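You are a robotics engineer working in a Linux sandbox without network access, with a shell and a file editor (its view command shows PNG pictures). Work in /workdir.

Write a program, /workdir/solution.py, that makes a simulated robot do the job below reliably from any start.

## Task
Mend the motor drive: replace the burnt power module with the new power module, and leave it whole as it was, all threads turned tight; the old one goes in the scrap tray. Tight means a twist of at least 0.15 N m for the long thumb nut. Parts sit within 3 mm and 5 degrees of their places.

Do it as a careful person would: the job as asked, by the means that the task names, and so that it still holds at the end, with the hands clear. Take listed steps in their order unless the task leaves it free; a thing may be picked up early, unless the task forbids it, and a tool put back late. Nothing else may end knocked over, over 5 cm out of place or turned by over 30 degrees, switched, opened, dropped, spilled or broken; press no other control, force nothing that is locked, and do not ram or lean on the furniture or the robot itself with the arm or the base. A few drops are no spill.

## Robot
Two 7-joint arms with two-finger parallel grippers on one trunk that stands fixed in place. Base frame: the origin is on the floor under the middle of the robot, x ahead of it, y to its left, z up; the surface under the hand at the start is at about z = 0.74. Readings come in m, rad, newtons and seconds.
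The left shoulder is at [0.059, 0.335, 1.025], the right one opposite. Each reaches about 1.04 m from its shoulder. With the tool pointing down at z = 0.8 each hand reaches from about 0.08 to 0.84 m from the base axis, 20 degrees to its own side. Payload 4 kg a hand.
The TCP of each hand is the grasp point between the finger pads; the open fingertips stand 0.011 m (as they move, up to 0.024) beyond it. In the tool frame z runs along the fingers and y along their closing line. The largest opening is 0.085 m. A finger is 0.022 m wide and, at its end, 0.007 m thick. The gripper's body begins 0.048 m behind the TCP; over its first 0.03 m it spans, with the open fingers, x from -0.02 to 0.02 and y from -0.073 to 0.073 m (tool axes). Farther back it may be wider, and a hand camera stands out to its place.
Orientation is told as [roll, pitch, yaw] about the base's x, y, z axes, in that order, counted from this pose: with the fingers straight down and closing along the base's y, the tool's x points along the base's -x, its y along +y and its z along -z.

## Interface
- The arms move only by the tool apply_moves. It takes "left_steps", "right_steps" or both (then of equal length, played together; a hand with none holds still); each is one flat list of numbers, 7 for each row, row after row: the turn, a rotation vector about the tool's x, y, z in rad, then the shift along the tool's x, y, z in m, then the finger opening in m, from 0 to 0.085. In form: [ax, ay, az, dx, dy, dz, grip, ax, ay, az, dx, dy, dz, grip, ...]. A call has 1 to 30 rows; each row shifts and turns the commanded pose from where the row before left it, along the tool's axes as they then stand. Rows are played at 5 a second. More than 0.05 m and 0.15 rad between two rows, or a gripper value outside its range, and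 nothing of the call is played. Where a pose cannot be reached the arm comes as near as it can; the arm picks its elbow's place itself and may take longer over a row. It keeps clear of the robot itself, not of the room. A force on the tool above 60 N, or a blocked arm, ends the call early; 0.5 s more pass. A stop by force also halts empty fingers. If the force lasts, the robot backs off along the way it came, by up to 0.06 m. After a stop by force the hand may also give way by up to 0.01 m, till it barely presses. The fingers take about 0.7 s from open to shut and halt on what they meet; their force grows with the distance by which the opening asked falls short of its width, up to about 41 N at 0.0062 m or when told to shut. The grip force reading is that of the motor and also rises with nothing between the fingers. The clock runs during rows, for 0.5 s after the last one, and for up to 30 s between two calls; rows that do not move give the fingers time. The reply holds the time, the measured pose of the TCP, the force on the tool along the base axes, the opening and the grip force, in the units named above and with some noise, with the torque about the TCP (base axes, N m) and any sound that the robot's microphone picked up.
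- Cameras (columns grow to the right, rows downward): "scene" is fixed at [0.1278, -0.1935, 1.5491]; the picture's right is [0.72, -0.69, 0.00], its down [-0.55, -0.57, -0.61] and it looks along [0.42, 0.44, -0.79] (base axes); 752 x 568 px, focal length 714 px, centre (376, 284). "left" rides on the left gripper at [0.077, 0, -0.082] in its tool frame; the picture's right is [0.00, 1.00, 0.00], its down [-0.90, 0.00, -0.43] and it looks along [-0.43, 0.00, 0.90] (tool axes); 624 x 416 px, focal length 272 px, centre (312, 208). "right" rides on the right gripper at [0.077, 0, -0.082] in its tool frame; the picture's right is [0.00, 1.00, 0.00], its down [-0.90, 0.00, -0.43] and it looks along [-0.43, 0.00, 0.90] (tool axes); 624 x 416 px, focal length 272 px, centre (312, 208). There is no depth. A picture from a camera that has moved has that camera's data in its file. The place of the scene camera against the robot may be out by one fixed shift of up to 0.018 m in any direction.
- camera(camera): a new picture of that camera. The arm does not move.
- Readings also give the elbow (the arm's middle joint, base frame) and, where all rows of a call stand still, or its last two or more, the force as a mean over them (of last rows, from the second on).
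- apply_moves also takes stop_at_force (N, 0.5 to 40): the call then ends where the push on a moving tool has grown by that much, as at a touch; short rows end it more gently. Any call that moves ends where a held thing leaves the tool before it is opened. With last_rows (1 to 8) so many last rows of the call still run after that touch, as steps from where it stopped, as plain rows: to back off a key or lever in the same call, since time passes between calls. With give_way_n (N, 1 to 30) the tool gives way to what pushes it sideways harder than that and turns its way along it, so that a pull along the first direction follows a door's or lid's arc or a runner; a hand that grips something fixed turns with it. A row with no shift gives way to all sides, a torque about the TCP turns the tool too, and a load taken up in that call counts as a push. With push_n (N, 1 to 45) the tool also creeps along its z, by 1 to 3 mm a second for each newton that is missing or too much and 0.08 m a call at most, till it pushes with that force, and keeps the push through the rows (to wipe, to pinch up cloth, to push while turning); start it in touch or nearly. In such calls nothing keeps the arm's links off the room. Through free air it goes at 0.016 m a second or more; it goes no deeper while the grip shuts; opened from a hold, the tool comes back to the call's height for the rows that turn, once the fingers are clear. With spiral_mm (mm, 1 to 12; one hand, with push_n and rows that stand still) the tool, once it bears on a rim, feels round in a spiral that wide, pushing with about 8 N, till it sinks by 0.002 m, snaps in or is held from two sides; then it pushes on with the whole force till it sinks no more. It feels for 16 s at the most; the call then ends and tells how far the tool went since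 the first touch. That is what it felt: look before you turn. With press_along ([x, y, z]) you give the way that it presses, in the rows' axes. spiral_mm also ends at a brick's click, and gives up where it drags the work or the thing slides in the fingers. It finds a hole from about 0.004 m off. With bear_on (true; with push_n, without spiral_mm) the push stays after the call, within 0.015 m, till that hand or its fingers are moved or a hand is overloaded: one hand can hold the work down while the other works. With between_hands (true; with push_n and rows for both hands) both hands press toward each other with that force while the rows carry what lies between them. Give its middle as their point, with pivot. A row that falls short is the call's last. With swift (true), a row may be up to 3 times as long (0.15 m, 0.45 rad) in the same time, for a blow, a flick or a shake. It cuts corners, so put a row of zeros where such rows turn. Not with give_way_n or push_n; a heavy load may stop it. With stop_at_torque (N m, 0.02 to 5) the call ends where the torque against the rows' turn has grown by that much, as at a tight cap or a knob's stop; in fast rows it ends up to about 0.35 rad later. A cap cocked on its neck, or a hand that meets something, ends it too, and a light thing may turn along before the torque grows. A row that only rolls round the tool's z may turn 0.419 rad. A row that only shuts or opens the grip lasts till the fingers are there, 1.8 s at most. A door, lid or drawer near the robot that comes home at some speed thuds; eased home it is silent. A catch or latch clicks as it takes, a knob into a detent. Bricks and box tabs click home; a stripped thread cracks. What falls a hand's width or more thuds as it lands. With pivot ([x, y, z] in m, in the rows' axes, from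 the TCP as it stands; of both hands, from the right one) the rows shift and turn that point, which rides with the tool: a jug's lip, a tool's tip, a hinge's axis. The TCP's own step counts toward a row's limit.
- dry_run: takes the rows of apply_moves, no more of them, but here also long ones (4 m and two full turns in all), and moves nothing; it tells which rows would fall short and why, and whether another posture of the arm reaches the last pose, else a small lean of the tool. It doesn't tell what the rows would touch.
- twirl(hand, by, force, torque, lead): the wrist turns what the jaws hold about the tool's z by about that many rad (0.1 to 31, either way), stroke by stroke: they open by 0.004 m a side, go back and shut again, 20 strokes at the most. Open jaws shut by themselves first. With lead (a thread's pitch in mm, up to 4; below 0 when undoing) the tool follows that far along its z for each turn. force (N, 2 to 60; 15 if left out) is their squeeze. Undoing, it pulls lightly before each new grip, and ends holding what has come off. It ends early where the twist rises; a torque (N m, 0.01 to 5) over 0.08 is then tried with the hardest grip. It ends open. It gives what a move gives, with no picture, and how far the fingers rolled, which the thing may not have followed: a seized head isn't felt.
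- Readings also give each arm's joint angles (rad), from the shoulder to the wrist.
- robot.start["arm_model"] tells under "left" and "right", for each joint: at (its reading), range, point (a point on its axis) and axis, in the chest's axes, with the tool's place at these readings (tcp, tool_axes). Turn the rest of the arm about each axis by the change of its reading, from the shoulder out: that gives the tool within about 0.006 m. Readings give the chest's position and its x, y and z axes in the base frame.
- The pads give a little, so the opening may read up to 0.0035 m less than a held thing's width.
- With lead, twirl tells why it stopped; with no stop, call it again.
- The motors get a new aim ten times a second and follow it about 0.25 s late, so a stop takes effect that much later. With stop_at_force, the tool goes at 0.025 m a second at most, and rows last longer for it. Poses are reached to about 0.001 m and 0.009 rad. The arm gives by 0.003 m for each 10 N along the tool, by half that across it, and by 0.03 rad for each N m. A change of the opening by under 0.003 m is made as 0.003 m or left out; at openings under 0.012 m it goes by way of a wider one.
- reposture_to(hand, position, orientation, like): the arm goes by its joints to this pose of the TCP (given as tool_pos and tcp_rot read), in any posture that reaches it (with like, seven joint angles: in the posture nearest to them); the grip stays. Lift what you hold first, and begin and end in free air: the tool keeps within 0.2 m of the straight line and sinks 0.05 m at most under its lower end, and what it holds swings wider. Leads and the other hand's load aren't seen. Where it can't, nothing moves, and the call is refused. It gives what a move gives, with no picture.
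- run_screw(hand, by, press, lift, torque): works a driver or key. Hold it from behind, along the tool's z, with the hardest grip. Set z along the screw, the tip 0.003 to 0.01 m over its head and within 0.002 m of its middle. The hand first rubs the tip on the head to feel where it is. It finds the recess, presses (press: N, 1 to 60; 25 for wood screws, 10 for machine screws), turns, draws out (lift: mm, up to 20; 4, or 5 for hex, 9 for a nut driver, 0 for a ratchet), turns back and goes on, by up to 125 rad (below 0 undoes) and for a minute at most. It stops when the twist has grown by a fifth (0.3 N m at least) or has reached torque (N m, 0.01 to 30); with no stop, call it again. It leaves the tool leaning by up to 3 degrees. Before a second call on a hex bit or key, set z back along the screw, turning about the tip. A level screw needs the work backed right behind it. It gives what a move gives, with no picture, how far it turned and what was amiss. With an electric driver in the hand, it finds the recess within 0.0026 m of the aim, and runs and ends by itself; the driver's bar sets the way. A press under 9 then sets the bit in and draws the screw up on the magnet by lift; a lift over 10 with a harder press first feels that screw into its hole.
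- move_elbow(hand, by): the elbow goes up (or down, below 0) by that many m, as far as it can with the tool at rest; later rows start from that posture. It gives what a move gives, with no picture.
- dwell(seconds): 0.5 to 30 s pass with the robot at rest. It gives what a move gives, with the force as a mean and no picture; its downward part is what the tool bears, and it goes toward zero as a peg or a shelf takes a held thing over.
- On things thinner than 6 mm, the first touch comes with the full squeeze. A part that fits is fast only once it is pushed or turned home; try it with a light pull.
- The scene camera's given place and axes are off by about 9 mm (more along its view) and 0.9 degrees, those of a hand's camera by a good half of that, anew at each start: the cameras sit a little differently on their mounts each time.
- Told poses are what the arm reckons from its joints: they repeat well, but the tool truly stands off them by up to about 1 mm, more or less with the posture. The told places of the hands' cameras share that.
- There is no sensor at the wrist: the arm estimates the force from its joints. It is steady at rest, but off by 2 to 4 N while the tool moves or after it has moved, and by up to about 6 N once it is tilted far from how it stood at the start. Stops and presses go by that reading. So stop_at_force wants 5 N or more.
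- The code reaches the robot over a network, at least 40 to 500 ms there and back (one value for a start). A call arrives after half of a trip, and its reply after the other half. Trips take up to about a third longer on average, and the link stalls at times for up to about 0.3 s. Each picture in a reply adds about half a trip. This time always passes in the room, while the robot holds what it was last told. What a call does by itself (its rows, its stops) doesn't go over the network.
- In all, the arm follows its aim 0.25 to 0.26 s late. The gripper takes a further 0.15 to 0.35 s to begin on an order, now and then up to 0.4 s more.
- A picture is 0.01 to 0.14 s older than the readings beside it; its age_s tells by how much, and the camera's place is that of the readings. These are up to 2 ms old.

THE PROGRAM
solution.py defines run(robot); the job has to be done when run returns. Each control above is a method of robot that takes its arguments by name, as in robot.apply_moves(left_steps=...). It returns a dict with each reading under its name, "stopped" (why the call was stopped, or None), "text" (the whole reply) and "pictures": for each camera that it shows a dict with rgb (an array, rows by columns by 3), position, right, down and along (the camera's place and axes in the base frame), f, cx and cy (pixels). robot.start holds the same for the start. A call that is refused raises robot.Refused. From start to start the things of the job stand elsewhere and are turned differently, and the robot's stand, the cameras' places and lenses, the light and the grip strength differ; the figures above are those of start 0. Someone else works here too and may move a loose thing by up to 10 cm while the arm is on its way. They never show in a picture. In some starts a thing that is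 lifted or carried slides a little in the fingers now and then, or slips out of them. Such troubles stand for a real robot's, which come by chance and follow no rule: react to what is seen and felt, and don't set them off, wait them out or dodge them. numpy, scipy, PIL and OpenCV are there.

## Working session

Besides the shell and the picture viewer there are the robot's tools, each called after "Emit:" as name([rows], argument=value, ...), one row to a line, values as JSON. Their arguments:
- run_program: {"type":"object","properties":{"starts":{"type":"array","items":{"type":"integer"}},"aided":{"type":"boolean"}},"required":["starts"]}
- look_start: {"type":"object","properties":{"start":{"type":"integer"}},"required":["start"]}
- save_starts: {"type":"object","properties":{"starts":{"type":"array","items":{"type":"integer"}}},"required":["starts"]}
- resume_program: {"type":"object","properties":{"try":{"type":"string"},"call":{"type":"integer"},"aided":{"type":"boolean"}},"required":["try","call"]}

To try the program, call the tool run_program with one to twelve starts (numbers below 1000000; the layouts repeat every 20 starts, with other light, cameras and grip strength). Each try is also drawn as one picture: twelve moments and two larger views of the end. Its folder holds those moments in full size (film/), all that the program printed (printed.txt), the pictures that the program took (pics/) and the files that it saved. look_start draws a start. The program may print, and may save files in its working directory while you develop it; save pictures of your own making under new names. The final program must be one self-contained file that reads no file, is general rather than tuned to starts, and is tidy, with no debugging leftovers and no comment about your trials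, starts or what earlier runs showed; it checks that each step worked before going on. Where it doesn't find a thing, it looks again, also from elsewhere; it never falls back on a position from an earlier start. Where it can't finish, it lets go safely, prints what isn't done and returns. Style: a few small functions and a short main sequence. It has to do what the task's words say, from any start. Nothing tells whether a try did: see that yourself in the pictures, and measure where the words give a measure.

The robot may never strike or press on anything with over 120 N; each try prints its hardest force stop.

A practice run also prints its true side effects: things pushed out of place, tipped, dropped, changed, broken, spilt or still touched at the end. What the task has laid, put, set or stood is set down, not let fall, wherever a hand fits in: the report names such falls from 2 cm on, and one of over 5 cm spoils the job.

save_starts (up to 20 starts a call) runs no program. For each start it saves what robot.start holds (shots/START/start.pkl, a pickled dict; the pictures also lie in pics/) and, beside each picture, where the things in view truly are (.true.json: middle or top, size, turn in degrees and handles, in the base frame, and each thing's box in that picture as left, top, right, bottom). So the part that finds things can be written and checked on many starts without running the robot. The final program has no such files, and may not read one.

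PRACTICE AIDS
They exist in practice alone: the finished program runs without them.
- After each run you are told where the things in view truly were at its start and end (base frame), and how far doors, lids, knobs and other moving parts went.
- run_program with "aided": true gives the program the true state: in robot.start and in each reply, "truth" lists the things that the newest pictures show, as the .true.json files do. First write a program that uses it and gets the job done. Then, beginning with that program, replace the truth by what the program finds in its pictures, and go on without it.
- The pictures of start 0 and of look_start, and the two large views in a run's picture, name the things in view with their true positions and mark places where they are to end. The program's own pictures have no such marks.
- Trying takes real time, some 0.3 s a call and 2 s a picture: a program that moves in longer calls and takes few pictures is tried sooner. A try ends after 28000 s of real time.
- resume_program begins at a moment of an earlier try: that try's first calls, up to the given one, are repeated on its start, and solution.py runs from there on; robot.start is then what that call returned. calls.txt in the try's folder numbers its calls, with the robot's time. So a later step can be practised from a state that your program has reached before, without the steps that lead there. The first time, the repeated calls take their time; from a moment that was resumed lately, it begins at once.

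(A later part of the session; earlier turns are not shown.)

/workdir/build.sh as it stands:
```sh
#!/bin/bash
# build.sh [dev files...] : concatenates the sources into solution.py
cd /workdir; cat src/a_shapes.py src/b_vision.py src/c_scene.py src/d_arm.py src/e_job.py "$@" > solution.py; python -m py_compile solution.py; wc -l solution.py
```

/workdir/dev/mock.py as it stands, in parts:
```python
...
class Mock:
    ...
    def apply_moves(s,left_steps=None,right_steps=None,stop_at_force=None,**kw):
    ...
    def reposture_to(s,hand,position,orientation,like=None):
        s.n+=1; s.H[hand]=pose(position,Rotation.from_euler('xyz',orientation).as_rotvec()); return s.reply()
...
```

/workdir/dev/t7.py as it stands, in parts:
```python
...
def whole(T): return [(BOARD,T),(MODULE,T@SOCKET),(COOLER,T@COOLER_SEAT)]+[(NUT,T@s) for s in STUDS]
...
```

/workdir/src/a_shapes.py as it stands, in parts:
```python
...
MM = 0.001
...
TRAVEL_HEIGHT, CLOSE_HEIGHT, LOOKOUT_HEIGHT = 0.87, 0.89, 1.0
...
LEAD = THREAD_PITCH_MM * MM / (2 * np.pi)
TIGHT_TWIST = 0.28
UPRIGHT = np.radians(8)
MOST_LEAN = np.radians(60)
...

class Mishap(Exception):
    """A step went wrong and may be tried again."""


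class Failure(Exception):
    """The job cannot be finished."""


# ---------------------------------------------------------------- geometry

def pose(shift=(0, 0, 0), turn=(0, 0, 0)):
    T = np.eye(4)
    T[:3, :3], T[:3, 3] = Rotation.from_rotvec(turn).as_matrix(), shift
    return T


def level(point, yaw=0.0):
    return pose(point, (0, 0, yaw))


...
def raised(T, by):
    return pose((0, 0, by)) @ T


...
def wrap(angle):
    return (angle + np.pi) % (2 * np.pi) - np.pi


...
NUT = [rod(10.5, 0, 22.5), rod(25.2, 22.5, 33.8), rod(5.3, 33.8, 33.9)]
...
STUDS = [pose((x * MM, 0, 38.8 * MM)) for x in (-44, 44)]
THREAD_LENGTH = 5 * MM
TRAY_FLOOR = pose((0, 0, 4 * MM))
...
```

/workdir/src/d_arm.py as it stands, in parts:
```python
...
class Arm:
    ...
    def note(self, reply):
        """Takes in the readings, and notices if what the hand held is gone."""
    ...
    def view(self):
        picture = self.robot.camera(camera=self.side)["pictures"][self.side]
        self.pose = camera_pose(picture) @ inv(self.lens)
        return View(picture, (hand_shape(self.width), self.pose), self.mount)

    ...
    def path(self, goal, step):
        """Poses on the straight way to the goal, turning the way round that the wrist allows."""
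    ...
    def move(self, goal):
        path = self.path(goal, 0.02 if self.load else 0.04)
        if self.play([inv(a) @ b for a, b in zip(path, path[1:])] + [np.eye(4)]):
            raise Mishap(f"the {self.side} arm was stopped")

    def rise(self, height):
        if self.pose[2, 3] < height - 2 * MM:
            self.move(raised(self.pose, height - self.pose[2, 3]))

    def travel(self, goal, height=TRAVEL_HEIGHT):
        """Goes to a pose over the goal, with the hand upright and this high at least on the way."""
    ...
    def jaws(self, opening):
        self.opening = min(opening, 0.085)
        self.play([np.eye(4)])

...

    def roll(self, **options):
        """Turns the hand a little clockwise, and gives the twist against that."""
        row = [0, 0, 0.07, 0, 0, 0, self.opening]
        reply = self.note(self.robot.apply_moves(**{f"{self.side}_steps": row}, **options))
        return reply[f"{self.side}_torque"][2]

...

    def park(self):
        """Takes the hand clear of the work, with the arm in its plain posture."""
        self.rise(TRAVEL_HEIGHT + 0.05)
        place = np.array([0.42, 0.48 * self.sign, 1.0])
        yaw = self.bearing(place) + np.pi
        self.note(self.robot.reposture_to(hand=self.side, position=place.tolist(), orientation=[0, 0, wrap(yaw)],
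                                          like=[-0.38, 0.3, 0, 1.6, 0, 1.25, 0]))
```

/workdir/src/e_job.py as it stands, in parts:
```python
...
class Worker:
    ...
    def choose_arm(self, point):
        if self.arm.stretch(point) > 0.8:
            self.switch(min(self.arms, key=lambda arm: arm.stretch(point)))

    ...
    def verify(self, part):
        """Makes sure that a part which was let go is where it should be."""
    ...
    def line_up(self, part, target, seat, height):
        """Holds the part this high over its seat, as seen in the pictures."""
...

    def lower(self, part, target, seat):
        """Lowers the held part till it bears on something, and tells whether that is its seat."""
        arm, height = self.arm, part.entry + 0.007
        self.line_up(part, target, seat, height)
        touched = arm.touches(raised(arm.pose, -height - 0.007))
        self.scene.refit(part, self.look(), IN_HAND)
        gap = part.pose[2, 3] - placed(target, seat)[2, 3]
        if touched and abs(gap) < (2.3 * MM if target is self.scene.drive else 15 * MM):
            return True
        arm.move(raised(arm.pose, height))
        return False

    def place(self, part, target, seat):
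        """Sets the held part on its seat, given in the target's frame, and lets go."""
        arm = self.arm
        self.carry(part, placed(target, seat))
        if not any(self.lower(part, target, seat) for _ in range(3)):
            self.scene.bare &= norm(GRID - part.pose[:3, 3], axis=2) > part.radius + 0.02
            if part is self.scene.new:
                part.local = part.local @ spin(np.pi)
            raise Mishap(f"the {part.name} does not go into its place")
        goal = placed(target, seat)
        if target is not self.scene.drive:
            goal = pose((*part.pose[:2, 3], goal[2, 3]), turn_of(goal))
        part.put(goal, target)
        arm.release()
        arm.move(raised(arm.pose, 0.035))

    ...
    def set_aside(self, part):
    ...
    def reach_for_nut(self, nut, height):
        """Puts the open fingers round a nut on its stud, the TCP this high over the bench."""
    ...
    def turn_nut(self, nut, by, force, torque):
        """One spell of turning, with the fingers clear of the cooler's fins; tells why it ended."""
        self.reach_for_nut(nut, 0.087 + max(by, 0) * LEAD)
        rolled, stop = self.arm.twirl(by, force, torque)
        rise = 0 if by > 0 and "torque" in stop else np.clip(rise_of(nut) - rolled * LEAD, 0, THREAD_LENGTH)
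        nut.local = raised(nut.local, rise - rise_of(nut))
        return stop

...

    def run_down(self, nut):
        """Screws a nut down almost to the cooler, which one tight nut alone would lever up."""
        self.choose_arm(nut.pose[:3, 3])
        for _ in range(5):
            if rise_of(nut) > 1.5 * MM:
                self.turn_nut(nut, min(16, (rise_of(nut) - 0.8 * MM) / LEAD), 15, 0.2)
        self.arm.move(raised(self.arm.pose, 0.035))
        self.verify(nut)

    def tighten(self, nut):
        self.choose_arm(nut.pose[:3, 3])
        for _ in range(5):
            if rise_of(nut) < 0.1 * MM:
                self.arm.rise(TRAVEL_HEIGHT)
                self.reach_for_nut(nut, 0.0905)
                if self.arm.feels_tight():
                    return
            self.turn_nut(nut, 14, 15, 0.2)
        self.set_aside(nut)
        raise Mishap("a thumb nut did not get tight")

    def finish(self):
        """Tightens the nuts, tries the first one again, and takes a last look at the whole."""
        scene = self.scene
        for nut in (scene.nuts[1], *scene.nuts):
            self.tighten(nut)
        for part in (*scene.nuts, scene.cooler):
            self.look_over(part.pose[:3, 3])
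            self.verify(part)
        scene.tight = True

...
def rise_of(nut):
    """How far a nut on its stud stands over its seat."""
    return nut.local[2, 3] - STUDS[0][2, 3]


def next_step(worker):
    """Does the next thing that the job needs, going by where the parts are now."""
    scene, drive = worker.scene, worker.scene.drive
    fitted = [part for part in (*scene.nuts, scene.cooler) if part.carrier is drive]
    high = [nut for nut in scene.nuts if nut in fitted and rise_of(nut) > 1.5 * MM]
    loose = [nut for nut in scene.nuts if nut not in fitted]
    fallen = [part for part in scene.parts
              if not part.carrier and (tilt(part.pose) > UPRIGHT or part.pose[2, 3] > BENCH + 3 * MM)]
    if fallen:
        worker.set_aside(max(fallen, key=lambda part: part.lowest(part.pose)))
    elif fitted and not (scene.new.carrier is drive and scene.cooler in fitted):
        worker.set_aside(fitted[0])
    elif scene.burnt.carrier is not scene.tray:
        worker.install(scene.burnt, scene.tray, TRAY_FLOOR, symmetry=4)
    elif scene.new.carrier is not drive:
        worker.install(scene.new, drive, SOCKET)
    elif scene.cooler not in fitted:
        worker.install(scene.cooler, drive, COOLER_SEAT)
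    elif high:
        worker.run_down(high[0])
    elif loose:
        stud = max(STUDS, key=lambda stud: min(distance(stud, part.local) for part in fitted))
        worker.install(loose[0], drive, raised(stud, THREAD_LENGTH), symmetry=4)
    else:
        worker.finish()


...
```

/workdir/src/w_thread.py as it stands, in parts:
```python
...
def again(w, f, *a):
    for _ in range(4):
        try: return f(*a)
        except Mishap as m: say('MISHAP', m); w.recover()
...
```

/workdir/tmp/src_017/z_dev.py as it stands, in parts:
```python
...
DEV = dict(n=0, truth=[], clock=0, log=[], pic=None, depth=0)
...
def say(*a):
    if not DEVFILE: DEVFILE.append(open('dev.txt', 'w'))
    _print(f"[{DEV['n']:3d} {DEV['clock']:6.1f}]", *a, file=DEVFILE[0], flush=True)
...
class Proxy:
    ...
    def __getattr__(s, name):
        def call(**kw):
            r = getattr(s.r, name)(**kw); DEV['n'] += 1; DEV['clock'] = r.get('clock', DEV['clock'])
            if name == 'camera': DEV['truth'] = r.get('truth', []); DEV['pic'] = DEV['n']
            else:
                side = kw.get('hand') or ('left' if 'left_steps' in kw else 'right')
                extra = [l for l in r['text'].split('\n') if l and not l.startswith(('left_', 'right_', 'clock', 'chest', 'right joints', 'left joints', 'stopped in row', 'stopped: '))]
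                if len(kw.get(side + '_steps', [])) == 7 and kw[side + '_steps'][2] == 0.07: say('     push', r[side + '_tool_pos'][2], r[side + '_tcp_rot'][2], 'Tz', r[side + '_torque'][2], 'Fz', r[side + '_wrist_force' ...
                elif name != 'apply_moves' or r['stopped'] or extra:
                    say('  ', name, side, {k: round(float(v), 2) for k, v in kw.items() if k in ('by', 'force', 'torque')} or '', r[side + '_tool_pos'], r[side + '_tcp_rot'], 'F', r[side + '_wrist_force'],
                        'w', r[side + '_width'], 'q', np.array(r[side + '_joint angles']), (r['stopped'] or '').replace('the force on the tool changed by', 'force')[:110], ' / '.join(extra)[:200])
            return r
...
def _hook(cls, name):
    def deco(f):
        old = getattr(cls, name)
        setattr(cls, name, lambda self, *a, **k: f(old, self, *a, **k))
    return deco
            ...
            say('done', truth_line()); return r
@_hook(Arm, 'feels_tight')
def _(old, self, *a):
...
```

```bash
cd /workdir
for s in 72 73 79 85 91; do echo "== $s"; grep " push \|TWIST" runs/018_start$s/dev.txt | awk '{ if ($0 ~ /TWIST/) print "  ->", $NF; else {for(i=1;i<=NF;i++){ if($i=="push") z=$(i+1); if($i=="Fz") f=$(i+1); if($i=="w") {w=$(i+1); g=$(i+2)} }; printf "%.1f/%d ", z*1000-800, f} }'; done; grep -h "twirl" runs/018_start7[39]/dev.txt | cut -c1-260
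```

```text
== 72
31.3/0 30.1/0 30.9/0 30.9/0 30.8/6 30.5/5 30.3/7 30.1/6   -> True
30.6/0 30.8/0 31.0/0 30.0/0 31.1/7 31.1/7 31.1/9 31.0/7 31.0/9 31.0/7 31.0/7 30.9/6 30.9/8 30.9/8 30.9/6   -> True
30.8/1 31.7/0 30.6/0 31.0/0 31.0/5 30.7/8 30.1/8 29.9/7 29.6/7   -> True
== 73
30.4/0 30.3/0 29.9/0 30.4/-1 30.5/5 30.5/7   -> True
30.5/-2 30.2/0 30.1/-1 30.1/-1 30.3/3 29.8/6 29.4/6 29.3/7 29.1/7 29.0/6 29.0/7 28.9/7 28.8/8 28.8/8 28.6/6 28.5/7   -> False
29.6/0 29.9/0 29.9/0 30.0/-1 29.9/4 29.6/4 29.4/6 28.9/7 28.3/7 27.8/7 27.6/6 27.5/6   -> True
29.9/-1 29.8/-1 29.9/0 29.8/0 30.1/4   -> True
== 79
31.0/0 31.1/0 31.0/0 31.1/0 30.9/4 30.9/6 30.6/7 30.1/6 30.0/8 30.0/8   -> True
30.7/1 30.7/0 30.7/0 30.6/0 30.6/5 30.4/7 30.1/7 30.1/8 30.1/7 30.0/4 29.9/6 29.9/9 29.9/6 30.0/10 30.0/8   -> True
30.0/0 30.1/-1 30.1/1 30.2/0 30.1/4 29.8/5 29.7/8 29.5/6 29.1/8 28.9/4 28.6/9   -> True
== 85
31.0/0 30.9/1 31.0/0 30.7/0 30.5/6 30.3/5 30.1/6 29.6/6 29.4/7 29.1/5 28.4/6 28.1/8 27.9/6   -> True
30.5/1 30.4/1 30.5/0 30.7/1 30.6/5 30.5/6 30.5/5 30.5/6 30.4/6 30.4/8 30.4/7 30.4/7 30.3/9 30.3/8 30.3/6   -> True
31.0/0 31.1/0 30.8/0 31.6/1 31.0/4 30.7/6   -> True
== 91
30.7/0 30.5/0 30.2/-1 30.7/-1 30.6/6 30.6/7 30.6/9 30.6/7   -> True
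30.6/0 29.8/0 29.9/0 29.9/0 30.1/5 30.1/5 30.0/7 30.0/6 29.9/8 29.9/7 29.9/8 29.8/6 29.7/6 29.7/10 29.7/8 29.6/8   -> False
31.1/-1 30.2/-1 30.7/-2 30.5/-2 30.6/4 30.2/6 29.7/9 29.5/6   -> True
31.2/0 30.8/0 30.9/0 30.7/0 30.7/6   -> True
[ 67  241.0]    twirl right {'by': -16.0, 'force': 20.0, 'torque': 0.6} [0.5362, 0.0172, 0.8295] [0.009, -0.014, 0.717] F [0.0, 0.6, 0.0] w 0.0371 q [ 0.3  1.  -0.8  1.2  0.7  1.2  2.8]  fingers rolled: -14.835 / strokes: 6
[ 70  310.5]    twirl right {'by': -16.0, 'force': 20.0, 'torque': 0.6} [0.5366, 0.0178, 0.8289] [-0.002, -0.007, 0.719] F [-0.8, 0.8, -1.0] w 0.0352 q [ 0.3  1.  -0.8  1.2  0.7  1.2  2.8]  fingers rolled: -12.566 / strokes: 5
[ 73  378.4]    twirl right {'by': -16.0, 'force': 20.0, 'torque': 0.6} [0.5365, 0.0176, 0.8345] [0.006, -0.002, 0.716] F [-0.3, 0.7, -1.9] w 0.0232 q [ 0.3  1.  -0.8  1.2  0.7  1.2  2.8] it has come off its thread and is still held fingers rolled: -12.566 / s
[ 94  475.1]    twirl right {'by': -16.0, 'force': 20.0, 'torque': 0.6} [0.5405, -0.0696, 0.829] [-0.005, -0.008, 0.719] F [-0.2, 0.8, -0.3] w 0.0371 q [ 0.1  1.  -0.9  1.4  0.8  1.1  2.8]  fingers rolled: -14.835 / strokes: 6
[ 97  545.1]    twirl right {'by': -16.0, 'force': 20.0, 'torque': 0.6} [0.5403, -0.0701, 0.8283] [0.002, -0.009, 0.716] F [-0.4, 0.6, -0.4] w 0.0352 q [ 0.   1.  -0.9  1.4  0.8  1.1  2.8]  fingers rolled: -12.566 / strokes: 5
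[100  613.4]    twirl right {'by': -16.0, 'force': 20.0, 'torque': 0.6} [0.5404, -0.0703, 0.8334] [0.004, -0.003, 0.714] F [0.0, 0.8, -1.3] w 0.0232 q [ 0.   1.  -0.9  1.4  0.8  1.1  2.8] it has come off its thread and is still held fingers rolled: -12.566 / s
[231  829.2]    twirl left {'by': 16.0, 'force': 15.0, 'torque': 0.2} [0.5362, 0.0173, 0.8278] [0.007, -0.007, -0.846] F [1.4, -0.3, -1.2] w 0.0352 q [ 0.2  1.  -0.9  1.3  0.8  1.2  2.9]  fingers rolled: 15.01 / strokes: 6
[234  902.0]    twirl left {'by': 16.0, 'force': 15.0, 'torque': 0.2} [0.5358, 0.0175, 0.8286] [0.009, -0.011, -0.857] F [0.8, 1.2, -1.5] w 0.0352 q [ 0.2  1.  -0.9  1.3  0.8  1.2  2.9]  fingers rolled: 15.708 / strokes: 6
[270 1010.2]    twirl right {'by': 16.0, 'force': 15.0, 'torque': 0.2} [0.5398, -0.0703, 0.8257] [-0.01, -0.009, 1.307] F [-0.2, 1.4, 0.3] w 0.0376 q [ 0.7  0.8  0.4  1.5 -0.4  0.9 -2. ]  fingers rolled: 16.005 / strokes: 6
[273 1071.8]    twirl right {'by': 16.0, 'force': 15.0, 'torque': 0.2} [0.5395, -0.0701, 0.8273] [0.005, -0.005, 0.251] F [-0.9, 0.8, -0.4] w 0.0381 q [ 0.9  0.9  0.7  1.5 -0.6  1.  -2.9]  fingers rolled: 13.614 / strokes: 5
[286 1134.1]    twirl right {'by': 14.0, 'force': 15.0, 'torque': 0.2} [0.5398, -0.0715, 0.8284] [0.0, -0.007, 1.491] F [-0.2, 1.0, -1.1] w 0.0352 q [ 0.7  0.8  0.5  1.5 -0.4  1.  -1.8] the twist at the wrist rose to the torque asked for fingers rolled: 10.402
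[314 1196.7]    twirl right {'by': 14.0, 'force': 15.0, 'torque': 0.2} [0.5359, 0.0168, 0.8285] [-0.007, -0.004, -2.894] F [-0.5, 0.4, -0.4] w 0.0352 q [ 0.6  0.9 -0.   1.2  0.   1.  -0.4] the twist at the wrist rose to the torque asked for fingers rolled: 5.2
[344 1237.2]    twirl right {'by': 14.0, 'force': 15.0, 'torque': 0.2} [0.5363, 0.0171, 0.8252] [0.005, 0.003, 2.314] F [-1.3, 2.0, -1.3] w 0.0352 q [ 0.8  0.9  0.3  1.2 -0.2  1.1 -1.3] the twist at the wrist rose to the torque asked for fingers rolled: 1.239 
[ 66  256.8]    twirl left {'by': -16.0, 'force': 20.0, 'torque': 0.6} [0.3712, 0.0194, 0.8298] [-0.004, -0.005, -0.239] F [0.0, 0.5, -0.3] w 0.0377 q [ 1.3  0.7  0.8  1.9 -0.7  0.9 -3.1]  fingers rolled: -14.312 / strokes: 5
[ 69  328.6]    twirl left {'by': -16.0, 'force': 20.0, 'torque': 0.6} [0.3716, 0.0195, 0.8298] [-0.005, 0.0, -0.248] F [0.1, 0.0, 0.3] w 0.0377 q [ 1.3  0.7  0.8  1.9 -0.7  0.9 -3. ]  fingers rolled: -12.566 / strokes: 5
[ 72  397.8]    twirl left {'by': -16.0, 'force': 20.0, 'torque': 0.6} [0.371, 0.0198, 0.8347] [-0.014, 0.0, -0.255] F [0.3, 0.8, -1.3] w 0.0247 q [ 1.4  0.7  1.   1.9 -0.8  1.  -2.9] it has come off its thread and is still held fingers rolled: -12.566 / strok
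[ 94  495.9]    twirl left {'by': -16.0, 'force': 20.0, 'torque': 0.6} [0.3352, -0.0611, 0.8282] [-0.005, 0.005, -0.405] F [-0.1, 0.5, 0.0] w 0.0377 q [ 1.5  0.8  0.9  1.7 -0.8  1.  -3. ]  fingers rolled: -14.137 / strokes: 5
[ 97  568.9]    twirl left {'by': -16.0, 'force': 20.0, 'torque': 0.6} [0.3353, -0.0609, 0.8289] [-0.007, -0.002, -0.415] F [0.7, 0.7, -1.1] w 0.0377 q [ 1.5  0.8  0.9  1.7 -0.7  1.  -3. ]  fingers rolled: -12.566 / strokes: 5
[100  639.1]    twirl left {'by': -16.0, 'force': 20.0, 'torque': 0.6} [0.3351, -0.0609, 0.8337] [-0.005, -0.002, -0.417] F [-0.5, 1.1, -1.7] w 0.0247 q [ 1.5  0.8  1.   1.7 -0.8  1.  -3. ] it has come off its thread and is still held fingers rolled: -12.566 /
[255  957.5]    twirl right {'by': 16.0, 'force': 15.0, 'torque': 0.2} [0.3714, 0.0197, 0.8288] [0.011, -0.007, 0.866] F [0.2, -0.8, 0.3] w 0.0377 q [ 1.3  0.7  0.7  1.8 -0.6  0.9 -2.6]  fingers rolled: 16.005 / strokes: 6
[258 1020.0]    twirl right {'by': 16.0, 'force': 15.0, 'torque': 0.2} [0.3709, 0.0195, 0.8283] [0.009, 0.0, 0.337] F [0.0, 0.2, 1.1] w 0.0377 q [ 1.3  0.7  0.8  1.8 -0.7  0.9 -3.1]  fingers rolled: 13.09 / strokes: 5
[296 1137.6]    twirl right {'by': 16.0, 'force': 15.0, 'torque': 0.2} [0.3352, -0.0612, 0.8272] [0.005, -0.012, 0.871] F [0.0, -0.5, 1.2] w 0.0377 q [ 1.3  0.6  0.7  2.1 -0.6  0.7 -2.5]  fingers rolled: 16.005 / strokes: 6
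[299 1201.2]    twirl right {'by': 16.0, 'force': 15.0, 'torque': 0.2} [0.334, -0.0617, 0.8273] [0.011, -0.002, -0.002] F [0.2, 0.6, 0.2] w 0.0377 q [ 1.5  0.7  1.1  2.1 -0.9  0.9 -3.1]  fingers rolled: 13.439 / strokes: 5
[312 1276.5]    twirl right {'by': 14.0, 'force': 15.0, 'torque': 0.2} [0.3351, -0.0613, 0.828] [0.002, -0.005, 2.922] F [-0.5, 0.0, -0.8] w 0.0353 q [ 1.   0.5  0.3  2.  -0.2  0.6 -0.7] the twist at the wrist rose to the torque asked for fingers rolled: 10.69
[344 1357.4]    twirl right {'by': 14.0, 'force': 15.0, 'torque': 0.2} [0.3701, 0.0194, 0.8282] [0.003, 0.0, 2.704] F [-0.7, 0.7, 1.0] w 0.0377 q [ 1.1  0.6  0.3  1.7 -0.3  0.8 -1. ] the twist at the wrist rose to the torque asked for fingers rolled: 4.625 / s
```

```bash
cd /workdir && cp -r src tmp/src_022 && cat dev/ed.py && python - <<'E'
import sys; sys.path.insert(0,'dev')
def sub(f,a,b):
    s=open(f).read(); assert s.count(a)==1,(f,a,s.count(a)); open(f,'w').write(s.replace(a,b))
def between(f,a,z,b):
    s=open(f).read(); i=s.index(a); j=s.index(z,i); open(f,'w').write(s[:i]+b+s[j:])
A,D,E='src/a_shapes.py','src/d_arm.py','src/e_job.py'
sub(A,'TIGHT_TWIST = 0.28\n','TIGHT_TWIST, FIRM_TWIST = 0.24, 0.34\n')
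sub(A,'THREAD_LENGTH = 5 * MM','THREAD_LENGTH = 4.8 * MM')
between(A,'class Mishap','# ------','''class Failure(Exception):
    """The job cannot be finished."""


class Mishap(Failure):
    """A step went wrong and may be tried again."""


''')
between(D,'    def roll(','    def park(','''    def roll(self, by, **options):
        """Turns the hand clockwise, and gives the twist against that."""
        row = [0, 0, by, 0, 0, 0, self.opening]
        reply = self.note(self.robot.apply_moves(**{f"{self.side}_steps": row}, **options))
        return reply[f"{self.side}_torque"][2]

    def wring(self):
        """Turns the nut between the open fingers for one stroke or till it is firm; gives the most twist felt.

        A light push keeps the drive from turning along. The readings scatter, so they are taken in threes.
        """
        opening, idle = self.opening, np.mean([self.roll(-0.07) for _ in range(8)])
        self.jaws(0)
        twists, most = [0, 0], 0
        while len(twists) < 22 and most < FIRM_TWIST:
            twists.append(self.roll(0.07, push_n=8) - idle)
            most = max(most, np.mean(twists[-3:]))
        self.jaws(opening)
        return most

''')
sub(D,'''        self.note(self.robot.reposture_to(hand=self.side, position=place.tolist(), orientation=[0, 0, wrap(yaw)],
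                                          like=[-0.38, 0.3, 0, 1.6, 0, 1.25, 0]))
''','''        try:
            self.note(self.robot.reposture_to(hand=self.side, position=place.tolist(), orientation=[0, 0, wrap(yaw)],
                                              like=[-0.38, 0.3, 0, 1.6, 0, 1.25, 0]))
        except self.robot.Refused:
            self.travel(level(place, yaw))
''')
sub(E,'''    def lower(self, part, target, seat):
        """Lowers the held part till it bears on something, and tells whether that is its seat."""
        arm, height = self.arm, part.entry + 0.007
        self.line_up(part, target, seat, height)
''','''    def lower(self, part, target, seat, nudge):
        """Lowers the held part till it bears on something, and tells whether that is its seat.

        The nudge goes along the camera's line of sight, where the pictures tell least.
        """
        arm, height = self.arm, part.entry + 0.007
        self.line_up(part, target, seat, height)
        if nudge:
            arm.move(arm.pose @ pose((nudge, 0, 0)))
''')
sub(E,'if not any(self.lower(part, target, seat) for _ in range(3)):','if not any(self.lower(part, target, seat, nudge * MM) for nudge in (0, 1, -1, 0)):')
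between(E,'    def run_down(','        for part in (*scene.nuts, scene.cooler):\n            self.look_over','''    def run_down(self, nut):
        """Screws a nut down just to the cooler, which one tight nut alone would lever up."""
        self.choose_arm(nut.pose[:3, 3])
        for _ in range(5):
            if is_high(nut):
                self.turn_nut(nut, min(16, rise_of(nut) / LEAD), 15, 0.2)
        self.arm.move(raised(self.arm.pose, 0.035))
        self.verify(nut)

    def tighten(self, nut):
        """Turns a nut till it is firm, or takes it off again if it does not even get tight."""
        self.choose_arm(nut.pose[:3, 3])
        for _ in range(5):
            self.arm.rise(TRAVEL_HEIGHT)
            self.reach_for_nut(nut, 0.0905)
            twist = self.arm.wring()
            if twist >= FIRM_TWIST:
                return
            if twist < TIGHT_TWIST:
                self.turn_nut(nut, 14, 15, 0.2)
        if twist < TIGHT_TWIST:
            self.set_aside(nut)
            raise Mishap("a thumb nut did not get tight")

    def finish(self):
        """Tightens the nuts, tries the first one again, and takes a last look at the whole."""
        scene = self.scene
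        for nut in (*scene.nuts, scene.nuts[0]):
            self.tighten(nut)
''')
sub(E,'''    return nut.local[2, 3] - STUDS[0][2, 3]

''','''    return nut.local[2, 3] - STUDS[0][2, 3]


def is_high(nut):
    return rise_of(nut) > 0.1 * MM

''')
sub(E,'if nut in fitted and rise_of(nut) > 1.5 * MM]','if nut in fitted and is_high(nut)]')
Z='src/z_dev.py'
sub(Z,"kw[side + '_steps'][2] == 0.07","abs(kw[side + '_steps'][2]) == 0.07")
sub(Z,"@_hook(Arm, 'feels_tight')","@_hook(Arm, 'wring')")
E
cat > src/u_totals.py <<'E'

# ======== true nut angles (dev) ========
TOT = {}
def truth_nuts():
    d = [x for x in DEV['truth'] if x['name'] == 'motor drive base'][0]; ax = np.array([np.cos(np.radians(d['yaw'])), np.sin(np.radians(d['yaw'])), 0]); out = {}
    for x in DEV['truth']:
        if x['name'] == 'long thumb nut' and abs(norm((np.array(x['centre']) - d['centre'])[:2]) - .044) < .004:
            out[int((np.array(x['centre']) - d['centre']) @ ax > 0)] = int((d['yaw'] - x['yaw']) % 360)
    return out, [(x['foot_top_z'], x['tilt']) for x in DEV['truth'] if x['name'] == 'module cooler'], d['yaw']
def totals(arm, what, k=None, rolled=0.0):
    arm.view(); rel, cooler, yaw = truth_nuts()
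    for j in rel:
        if j in TOT:
            y0, t = TOT[j]; t += np.degrees(rolled) * (j == k); t += (rel[j] - y0 - t + 180) % 360 - 180; TOT[j] = (y0, t)
    say('TOTAL', what, k, {j: round(t) for j, (_, t) in sorted(TOT.items())}, cooler, yaw)
@_hook(Worker, 'place')
def _(old, self, part, target, seat):
    old(self, part, target, seat)
    if part.shape is NUT and target is self.scene.drive:
        self.arm.view(); k = int(seat[0, 3] > 0); TOT[k] = (truth_nuts()[0].get(k, 0), 0.0)
@_hook(Arm, 'twirl')
def _(old, self, by, *a):
    r = old(self, by, *a)
    if by > 0: totals(self, f'twirl {by:.1f} {r[0]:.1f} {r[1][:12]}', DEV['k'], r[0])
    return r
@_hook(Worker, 'reach_for_nut')
def _(old, self, nut, *a):
    DEV['k'] = int(nut.local[0, 3] > 0); old(self, nut, *a)
@_hook(Arm, 'wring')
def _(old, self):
    r = old(self); totals(self, f'wring {r:.2f}', DEV['k']); return r
def stroke(w, nut, s, n=20):
    arm = w.arm; arm.rise(TRAVEL_HEIGHT); w.reach_for_nut(nut, 0.0905); opening = arm.opening
    idle = np.mean([arm.roll(-s * .0701) for _ in range(10)]); arm.jaws(0); out = []
    for _ in range(n): out.append(f'{arm.roll(s * .0701, push_n=8) - idle:.2f}({arm.width * 1e3 - 20:.1f})')
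    arm.jaws(opening); totals(arm, ('up ' if s > 0 else 'undo ') + ' '.join(out), DEV['k'])
_work = work
def work(w):
    _work(w); a, b = w.scene.nuts; p = w.scene.drive.pose[:2, 3]; at = lambda x, y: norm(p - (x, y)) < 0.02
    if not w.scene.tight: return
    if at(.501, .121) or at(.586, -.013):
        for nut in (b, a, b, a, b): stroke(w, nut, 1)
    elif at(.458, .035):
        stroke(w, a, -1); w.turn_nut(a, -6, 20, .6); stroke(w, b, -1)
    elif at(.399, .015) or at(.61, -.017):
        stroke(w, b, -1, 16)
E
./build.sh src/z_dev.py src/u_totals.py; cat dev/mock.py | head -150
```

```text
def sub(p,*pairs):
    p='/workdir/'+p; s=open(p).read()
    for a,b in pairs:
        assert s.count(a)==1,(p,a,s.count(a)); s=s.replace(a,b)
    open(p,'w').write(s)
def between(p,a,b,new):
    p='/workdir/'+p; s=open(p).read(); i=s.index(a); j=s.index(b,i+1) if b else len(s); open(p,'w').write(s[:i]+new+s[j:])
1309 solution.py
"""Crude kinematic stand-in for the robot, to catch slips of logic."""
import sys,os,pickle,json,glob; sys.path[:0]=['/workdir']
import solution as S
from solution import pose,level,mapped,inv,norm,np,cv2,Rotation,turn_of,heading,wrap,raised,tilt
LENS=pose([-.077,0,.082]); LENS[:3,:3]=Rotation.from_matrix(np.diag([-1,1,-1])@np.array([[0,1,0],[-.9,0,-.435],[-.435,0,.9]]).T).as_matrix()
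COL={'motor drive base':[(235,235,235),(40,120,60),(225,225,215),(40,100,55)]+[(230,230,230)]*4+[(70,170,120)]*2+[(190,150,40),(170,170,170)]*2,
 'new power module':[(30,95,200),(240,240,240),(45,45,50)],'burnt power module':[(75,48,36),(190,180,150),(45,45,50)],'module cooler':[(45,45,52),(15,15,18),(90,110,120),(90,110,120)],
 'long thumb nut':[(200,45,40),(235,70,60),(30,5,5)],'scrap tray':[(190,45,40)]}
class Body:
    def __init__(s,name,shape,T,w=0): s.name,s.shape,s.T,s.w,s.turns=name,shape,T,w,None; s.c=np.vstack([p.corners for p in shape])
class Mock:
    class Refused(Exception): pass
    def __init__(s,n,events=None):
        st=pickle.load(open(f'/workdir/shots/{n}/start.pkl','rb')); T={}; s.events=events or {}; s.rng=np.random.default_rng(n); s.lifts=0
        for f in glob.glob(f'/workdir/shots/{n}/pics/*.true.json'):
            j=json.load(open(f)); j=j if isinstance(j,list) else j['things']
            for t in j: T.setdefault(t['name'],t)
        P=lambda n: level([*T[n]['centre'][:2],.74],np.radians(T[n]['yaw'])); D=P('motor drive base')
        s.drive=Body('motor drive base',S.BOARD,D); s.tray=Body('scrap tray',[S.box(110,130,0,4)],P('scrap tray')); s.tray.shape=S.TRAY
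        s.parts=[Body('new power module',S.MODULE,P('new power module'),.037),Body('burnt power module',S.MODULE,D@S.SOCKET,.037),Body('module cooler',S.COOLER,D@S.COOLER_SEAT,.044)]+[Body('long thumb nut',S.NUT,D@x,.025) for x in S.STUDS]
        for b in s.parts[3:]: b.turns=39.
        s.H={a:pose(st[a+'_tool_pos']) for a in('left','right')}; s.w=dict(left=.085,right=.085); s.held=dict(left=None,right=None); s.clock=0; s.n=0
        s.err={a:pose(s.rng.normal(0,.003,3),s.rng.normal(0,.005,3)) for a in s.H}; s.q7={a:0 for a in s.H}
        s.start=s.reply(); s.start['pictures']={a:s.picture(a) for a in s.H}
    def truth(s): return [dict(name=b.name,centre=mapped(b.T,[0,0,b.c[:,2].max()/2]).round(3).tolist(),yaw=round(np.degrees(heading(b.T))),tilt=round(np.degrees(tilt(b.T)))) for b in [s.drive,s.tray]+s.parts]
    def reply(s,stopped=None,text=''):
        r=dict(clock=s.clock,stopped=stopped,text=text,truth=s.truth())
        for a,H in s.H.items():
            g=1 if a=='left' else -1; d=H[:2,3]-[.06,.335*g]; q7=wrap(np.pi-g*(heading(H)-np.arctan2(d[1],d[0])))
            r.update({a+'_tool_pos':H[:3,3].round(4).tolist(),a+'_tcp_rot':Rotation.from_matrix(H[:3,:3]).as_euler('xyz').round(3).tolist(),a+'_width':s.w[a],a+'_wrist_force':[0,0,0],a+'_torque':[0,0,.4*bool(s.held[a] and s.held[a][0].turns==39)],a+'_gripper_force':40 if s.held[a] else 0,a+'_joint angles':[0]*6+[q7]})
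        return r
    def picture(s,a):
        C=s.H[a]@LENS; R=C@s.err[a]; K=2; im=np.full((416*K,624*K,3),(110,145,178),np.uint8); zb=np.full(im.shape[:2],9.,np.float32)
        px=lambda L:(np.array([312,208])+272*L[:,:2]/np.maximum(L[:,2:],.01))*K-.5
        hand=[S.box(22,7,t,t+38,y=g*(s.w[a]*500+3.5)) for t in [2500*(s.w[a]-.011)**2-24.3] for g in(1,-1)]+[S.box(30,30,25,60,y=g*(s.w[a]*500+22)) for g in (1,-1)]
        for shape,T,cols in [(b.shape if b is not s.tray else [S.box(110,130,0,4)]+[S.box(3,130,4,27,x=x) for x in(-53.5,53.5)]+[S.box(110,3,4,27,y=y) for y in(-63.5,63.5)],b.T,COL[b.name]*5) for b in [s.drive,s.tray]+s.parts]+[(hand,s.H[a],[(25,25,28)]*4)]:
            M=inv(R)@T
            for p,col in zip(shape,cols):
                L=mapped(M,p.corners); n=len(L)//2
                if L[:,2].min()<.012: continue
                faces=[[i,(i+1)%n,(i+1)%n+n,i+n] for i in range(n)]+[list(range(n)),list(range(n,2*n))]
                for f,N in zip(faces,p.normals):
                    Nc=M[:3,:3]@N; d=Nc@L[f[0]]
                    if d>=0: continue
                    P=px(L[f]); lo=np.maximum(P.min(0).astype(int)-1,0); hi=np.minimum(P.max(0).astype(int)+2,im.shape[1::-1])
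                    if (hi<=lo).any(): continue
                    yy,xx=np.mgrid[lo[1]:hi[1],lo[0]:hi[0]]; m=np.ones(xx.shape,bool); sg=np.sign(cv2.contourArea(np.float32(P),True))
                    for A,B in zip(P,np.roll(P,-1,0)): m&=sg*((B[0]-A[0])*(yy-A[1])-(B[1]-A[1])*(xx-A[0]))>=0
                    z=d/(Nc[0]*((xx+.5)/K-312)/272+Nc[1]*((yy+.5)/K-208)/272+Nc[2]+1e-12); m&=(z<zb[yy,xx])&(z>0)
                    zb[yy[m],xx[m]]=z[m]; im[yy[m],xx[m]]=np.array(col)*(.5+.5*max(0,(T[:3,:3]@N)[2]))
        im=cv2.resize(im,None,fx=1/K,fy=1/K,interpolation=cv2.INTER_AREA); im=np.clip(im+s.rng.normal(0,2,im.shape),0,255).astype(np.uint8)
        return dict(rgb=im,position=C[:3,3],right=C[:3,0],down=C[:3,1],along=C[:3,2],f=272,cx=312,cy=208)
    def camera(s,camera):
        s.n+=1; p=s.picture(camera); cv2.imwrite(f'pics/{s.n:03d}_{camera}.png',p['rgb'][...,::-1]); return dict(stopped=None,text='',truth=s.truth(),pictures={camera:p})
    def floor(s,b):
        L=inv(s.drive.T)@b.T; Lt=inv(s.tray.T)@b.T; r=norm(L[:2,3])
        if abs(Lt[0,3])<.05 and abs(Lt[1,3])<.06: return .744
        if abs(L[0,3])>.08 or abs(L[1,3])>.048: return .74
        if b.w==.025: return .7838 if norm(abs(L[:2,3])-[.044,0])<.0012 else .788
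        if b.w==.044: return .7736 if r<.0012 else .788
        return .7547 if r<.0012 and L[0,0]>.999 else .7588
    def grip(s,a,g):
        H=s.H[a]
        if s.held[a] and g>s.w[a]+.002:
            b=s.held[a][0]; s.held[a]=None; low=mapped(b.T,b.c)[:,2].min(); fall=low-s.floor(b)
            if fall>.003: S.say('MOCK fall',b.name,fall)
            if b.turns is None: b.T=raised(b.T,-fall); s.settle(b)
            if b.w==.025 and abs(s.floor(b)-.7838)<1e-5 and b.turns is None: b.turns=0.
        if not s.held[a]:
            for b in s.parts:
                P=mapped(inv(H)@b.T,S.points_of([(b.shape,np.eye(4))])); P=P[(abs(P[:,0])<.011)&(P[:,2]>-.022)&(P[:,2]<.015)]
                if len(P) and abs(P[:,1]).max()<s.w[a]/2+.001 and np.ptp(P[:,1])>g:
                    b.T=H@pose([0,-(P[:,1].max()+P[:,1].min())/2,0])@inv(H)@b.T; s.held[a]=(b,inv(H)@b.T,b.T[2,3]); s.w[a]=np.ptp(P[:,1]); return
            s.w[a]=g
    def settle(s,b):
        ups=[np.array(u,float) for u in [(0,0,1),(0,0,-1),(1,0,0),(-1,0,0),(0,1,0),(0,-1,0)]]; up=b.T[2,:3]
        if b.w==.025: r=S.unit(up*[1,1,0]+1e-9); ups=ups[:2]+[r*.949+[0,0,.316]]
        u=max(ups,key=lambda u:u@up); ax=np.cross(b.T[:3,:3]@u,[0,0,1]); ang=np.arcsin(min(1,norm(ax)))
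        if ang>.15: S.say('MOCK topples',b.name,np.degrees(ang))
        c=mapped(b.T,b.c.mean(0)); b.T=pose(c,S.unit(ax)*ang)@pose(-c)@b.T; b.T=raised(b.T,s.floor(b)-mapped(b.T,b.c)[:,2].min())
    def apply_moves(s,left_steps=None,right_steps=None,stop_at_force=None,**kw):
        s.n+=1; a='left' if left_steps else 'right'; rows=np.reshape(left_steps or right_steps,(-1,7)); F=np.array([-1,1,-1]); assert len(rows)<=30
        for r in rows:
            assert norm(r[:3])<=.15 and norm(r[3:6])<=.05 and 0<=r[6]<=.085,r
            s.grip(a,r[6]); s.clock+=.2; s.H[a]=s.H[a]@pose(r[3:6]*F,r[:3]*F); g=1 if a=='left' else -1
            if norm(mapped(s.H[a],[0,0,.309])-[.06,.335*g,1.025])>.735: return s.reply(None,'out of reach')
            if abs(s.reply()[a+'_joint angles'][6])>3.0 and s.n>4: S.say('MOCK wrist limit')
            low=S.points_of([(S.hand_shape(s.w[a])[1::3],s.H[a])])[:,2].min()+.001
            if low<.74: S.say('MOCK fingers in bench',low)
            if s.held[a]:
                b,L,z0=s.held[a]; b.T=s.H[a]@L; d=s.floor(b)-mapped(b.T,b.c)[:,2].min()
                if b.turns is not None and b.T[2,3]>z0+.003:
                    assert b.turns<=0,'lifting the drive'; b.turns=None
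                if d>1e-4 and r[5]>0 and b.turns is None:
                    s.H[a]=raised(s.H[a],d); b.T=s.H[a]@L
                    if not stop_at_force: S.say('MOCK hard contact',b.name,d)
                    return s.reply('force')
                if z0 and b.T[2,3]>z0+.012:
                    s.held[a]=(b,L,0) if 0 else (b,L,None); s.lifts+=1; ev=s.events.get(s.lifts)
                    if ev: return ev(s,a,b) or s.reply()
        return s.reply()
    def twirl(s,hand,by,force,torque,lead):
        s.n+=1; s.clock+=60; H=s.H[hand]; b=min(s.parts[3:],key=lambda b:norm(b.T[:2,3]-H[:2,3])); assert norm(b.T[:2,3]-H[:2,3])<.002 and b.turns is not None
        new=np.clip(b.turns+by,0,39); d=new-b.turns; b.turns=new; b.T=raised(b.T,-d*.0008/6.283); s.H[hand]=raised(H,-d*.0008/6.283)@level((0,0,0),s.rng.uniform(-1,1)); s.w[hand]=.0376; s.held[hand]=None; stop=None
        if new==0: s.grip(hand,0); s.H[hand]=raised(s.H[hand],.005); b.T=raised(b.T,.005); b.turns=None; stop='it has come off its thread and is still held'
        if new==39: stop='the twist at the wrist rose to the torque asked for'
        return s.reply(stop,f'fingers rolled: {d:.3f}')
    def reposture_to(s,hand,position,orientation,like=None):
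        s.n+=1; s.H[hand]=pose(position,Rotation.from_euler('xyz',orientation).as_rotvec()); return s.reply()
def drop(turn,shift):
    def ev(s,a,b):
        s.held[a]=None; s.w[a]=0; b.T=pose(b.T[:3,3]+[*shift,0],(0,0,s.rng.uniform(-3,3)))@pose(turn=turn); s.settle(b); S.say('MOCK drop',b.name); return s.reply('a held thing left the tool')
    return ev
def slide(dz):
    def ev(s,a,b): s.held[a]=(b,raised(s.held[a][1],-dz),None)
    return ev
if __name__=='__main__':
    D='/workdir/runs/'+os.environ.get('M','mock'); os.makedirs(D+'/pics',exist_ok=True); os.chdir(D); os.system('rm -f pics/*')
    m=Mock(int(sys.argv[1]),eval(sys.argv[2]) if len(sys.argv)>2 else None); S.run(m); print(S.truth_line(),[b.turns for b in m.parts[3:]])
```

```bash
cd /workdir && export OMP_NUM_THREADS=1 && ./build.sh src/z_dev.py && M=mockA timeout 550 python dev/mock.py 3 | tail -5 | cut -c1-400; grep -c . runs/mockA/dev.txt; grep "STEP\|TWIST\|PRINT\|twirl" runs/mockA/dev.txt | tail -22 | cut -c1-200; ./build.sh src/z_dev.py src/u_totals.py
```

```text
1263 solution.py
motor dr [0.478, 0.075, 0.764] y-62 t0 | scrap tr [0.602, 0.302, 0.742] y-112 t0 | new powe [0.478, 0.075, 0.764] y-62 t0 | burnt po [0.604, 0.301, 0.753] y-22 t0 | module c [0.478, 0.075, 0.787] y-62 t0 | long thu [0.457, 0.114, 0.796] y72 t0 | long thu [0.499, 0.036, 0.796] y-41 t0 [np.float64(39.0), np.float64(39.0)]
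286
[159  504.4] STEP install ['new power module', 'motor drive']
[180  515.2] STEP install ['cooler', 'motor drive']
[201  528.6] STEP install ['thumb nut', 'motor drive']
[222  538.4] STEP run_down ['thumb nut']
[232  602.4]    twirl left {'by': 16.0, 'force': 15.0, 'torque': 0.2} [0.4573, 0.1139, 0.827] [-0.0, -0.0, 2.83] F [0, 0, 0] w 0.0376 q [ 0.   0.   0.   0.   0.   0.  -0.2]  fingers rolled: 16.000
[235  662.8]    twirl left {'by': 16.0, 'force': 15.0, 'torque': 0.2} [0.4573, 0.1138, 0.827] [-0.0, -0.0, -2.962] F [0, 0, 0] w 0.0376 q [ 0.   0.   0.   0.   0.   0.  -0.7]  fingers rolled: 16.000
[238  723.2]    twirl left {'by': 5.7, 'force': 15.0, 'torque': 0.2} [0.4574, 0.1139, 0.827] [-0.0, -0.0, -2.362] F [0, 0, 0] w 0.0376 q [ 0.   0.   0.   0.   0.   0.  -1.3]  fingers rolled: 5.699
[240  723.6] STEP install ['thumb nut', 'motor drive']
[261  735.4] STEP run_down ['thumb nut']
[271  798.8]    twirl left {'by': 16.0, 'force': 15.0, 'torque': 0.2} [0.4987, 0.0361, 0.827] [-0.0, -0.0, 1.75] F [0, 0, 0] w 0.0376 q [0.  0.  0.  0.  0.  0.  0.8]  fingers rolled: 16.000
[274  859.2]    twirl left {'by': 16.0, 'force': 15.0, 'torque': 0.2} [0.4987, 0.0361, 0.827] [0.0, -0.0, 1.292] F [0, 0, 0] w 0.0376 q [0.  0.  0.  0.  0.  0.  1.3]  fingers rolled: 16.000
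[277  919.6]    twirl left {'by': 5.7, 'force': 15.0, 'torque': 0.2} [0.4987, 0.0361, 0.827] [0.0, -0.0, 0.301] F [0, 0, 0] w 0.0376 q [0.  0.  0.  0.  0.  0.  2.2]  fingers rolled: 5.699
[279  920.0] STEP tighten ['thumb nut']
[318  931.8]      TWIST 0
[321  992.2]    twirl left {'by': 14.0, 'force': 15.0, 'torque': 0.2} [0.4572, 0.1138, 0.8286] [-0.0, -0.0, 2.215] F [0, 0, 0] w 0.0376 q [0.  0.  0.  0.  0.  0.  0.4] the twist at the wrist rose to t
[343  998.6]      TWIST 0.4000000000000001
[343  998.6] STEP tighten ['thumb nut']
[382 1008.4]      TWIST 0
[385 1068.8]    twirl left {'by': 14.0, 'force': 15.0, 'torque': 0.2} [0.4986, 0.0361, 0.8286] [-0.0, -0.0, 2.124] F [0, 0, 0] w 0.0376 q [0.  0.  0.  0.  0.  0.  0.4] the twist at the wrist rose to t
[407 1075.0]      TWIST 0.4000000000000001
[407 1075.0] STEP tighten ['thumb nut']
[429 1081.4]      TWIST 0.4000000000000001
1309 solution.py
```

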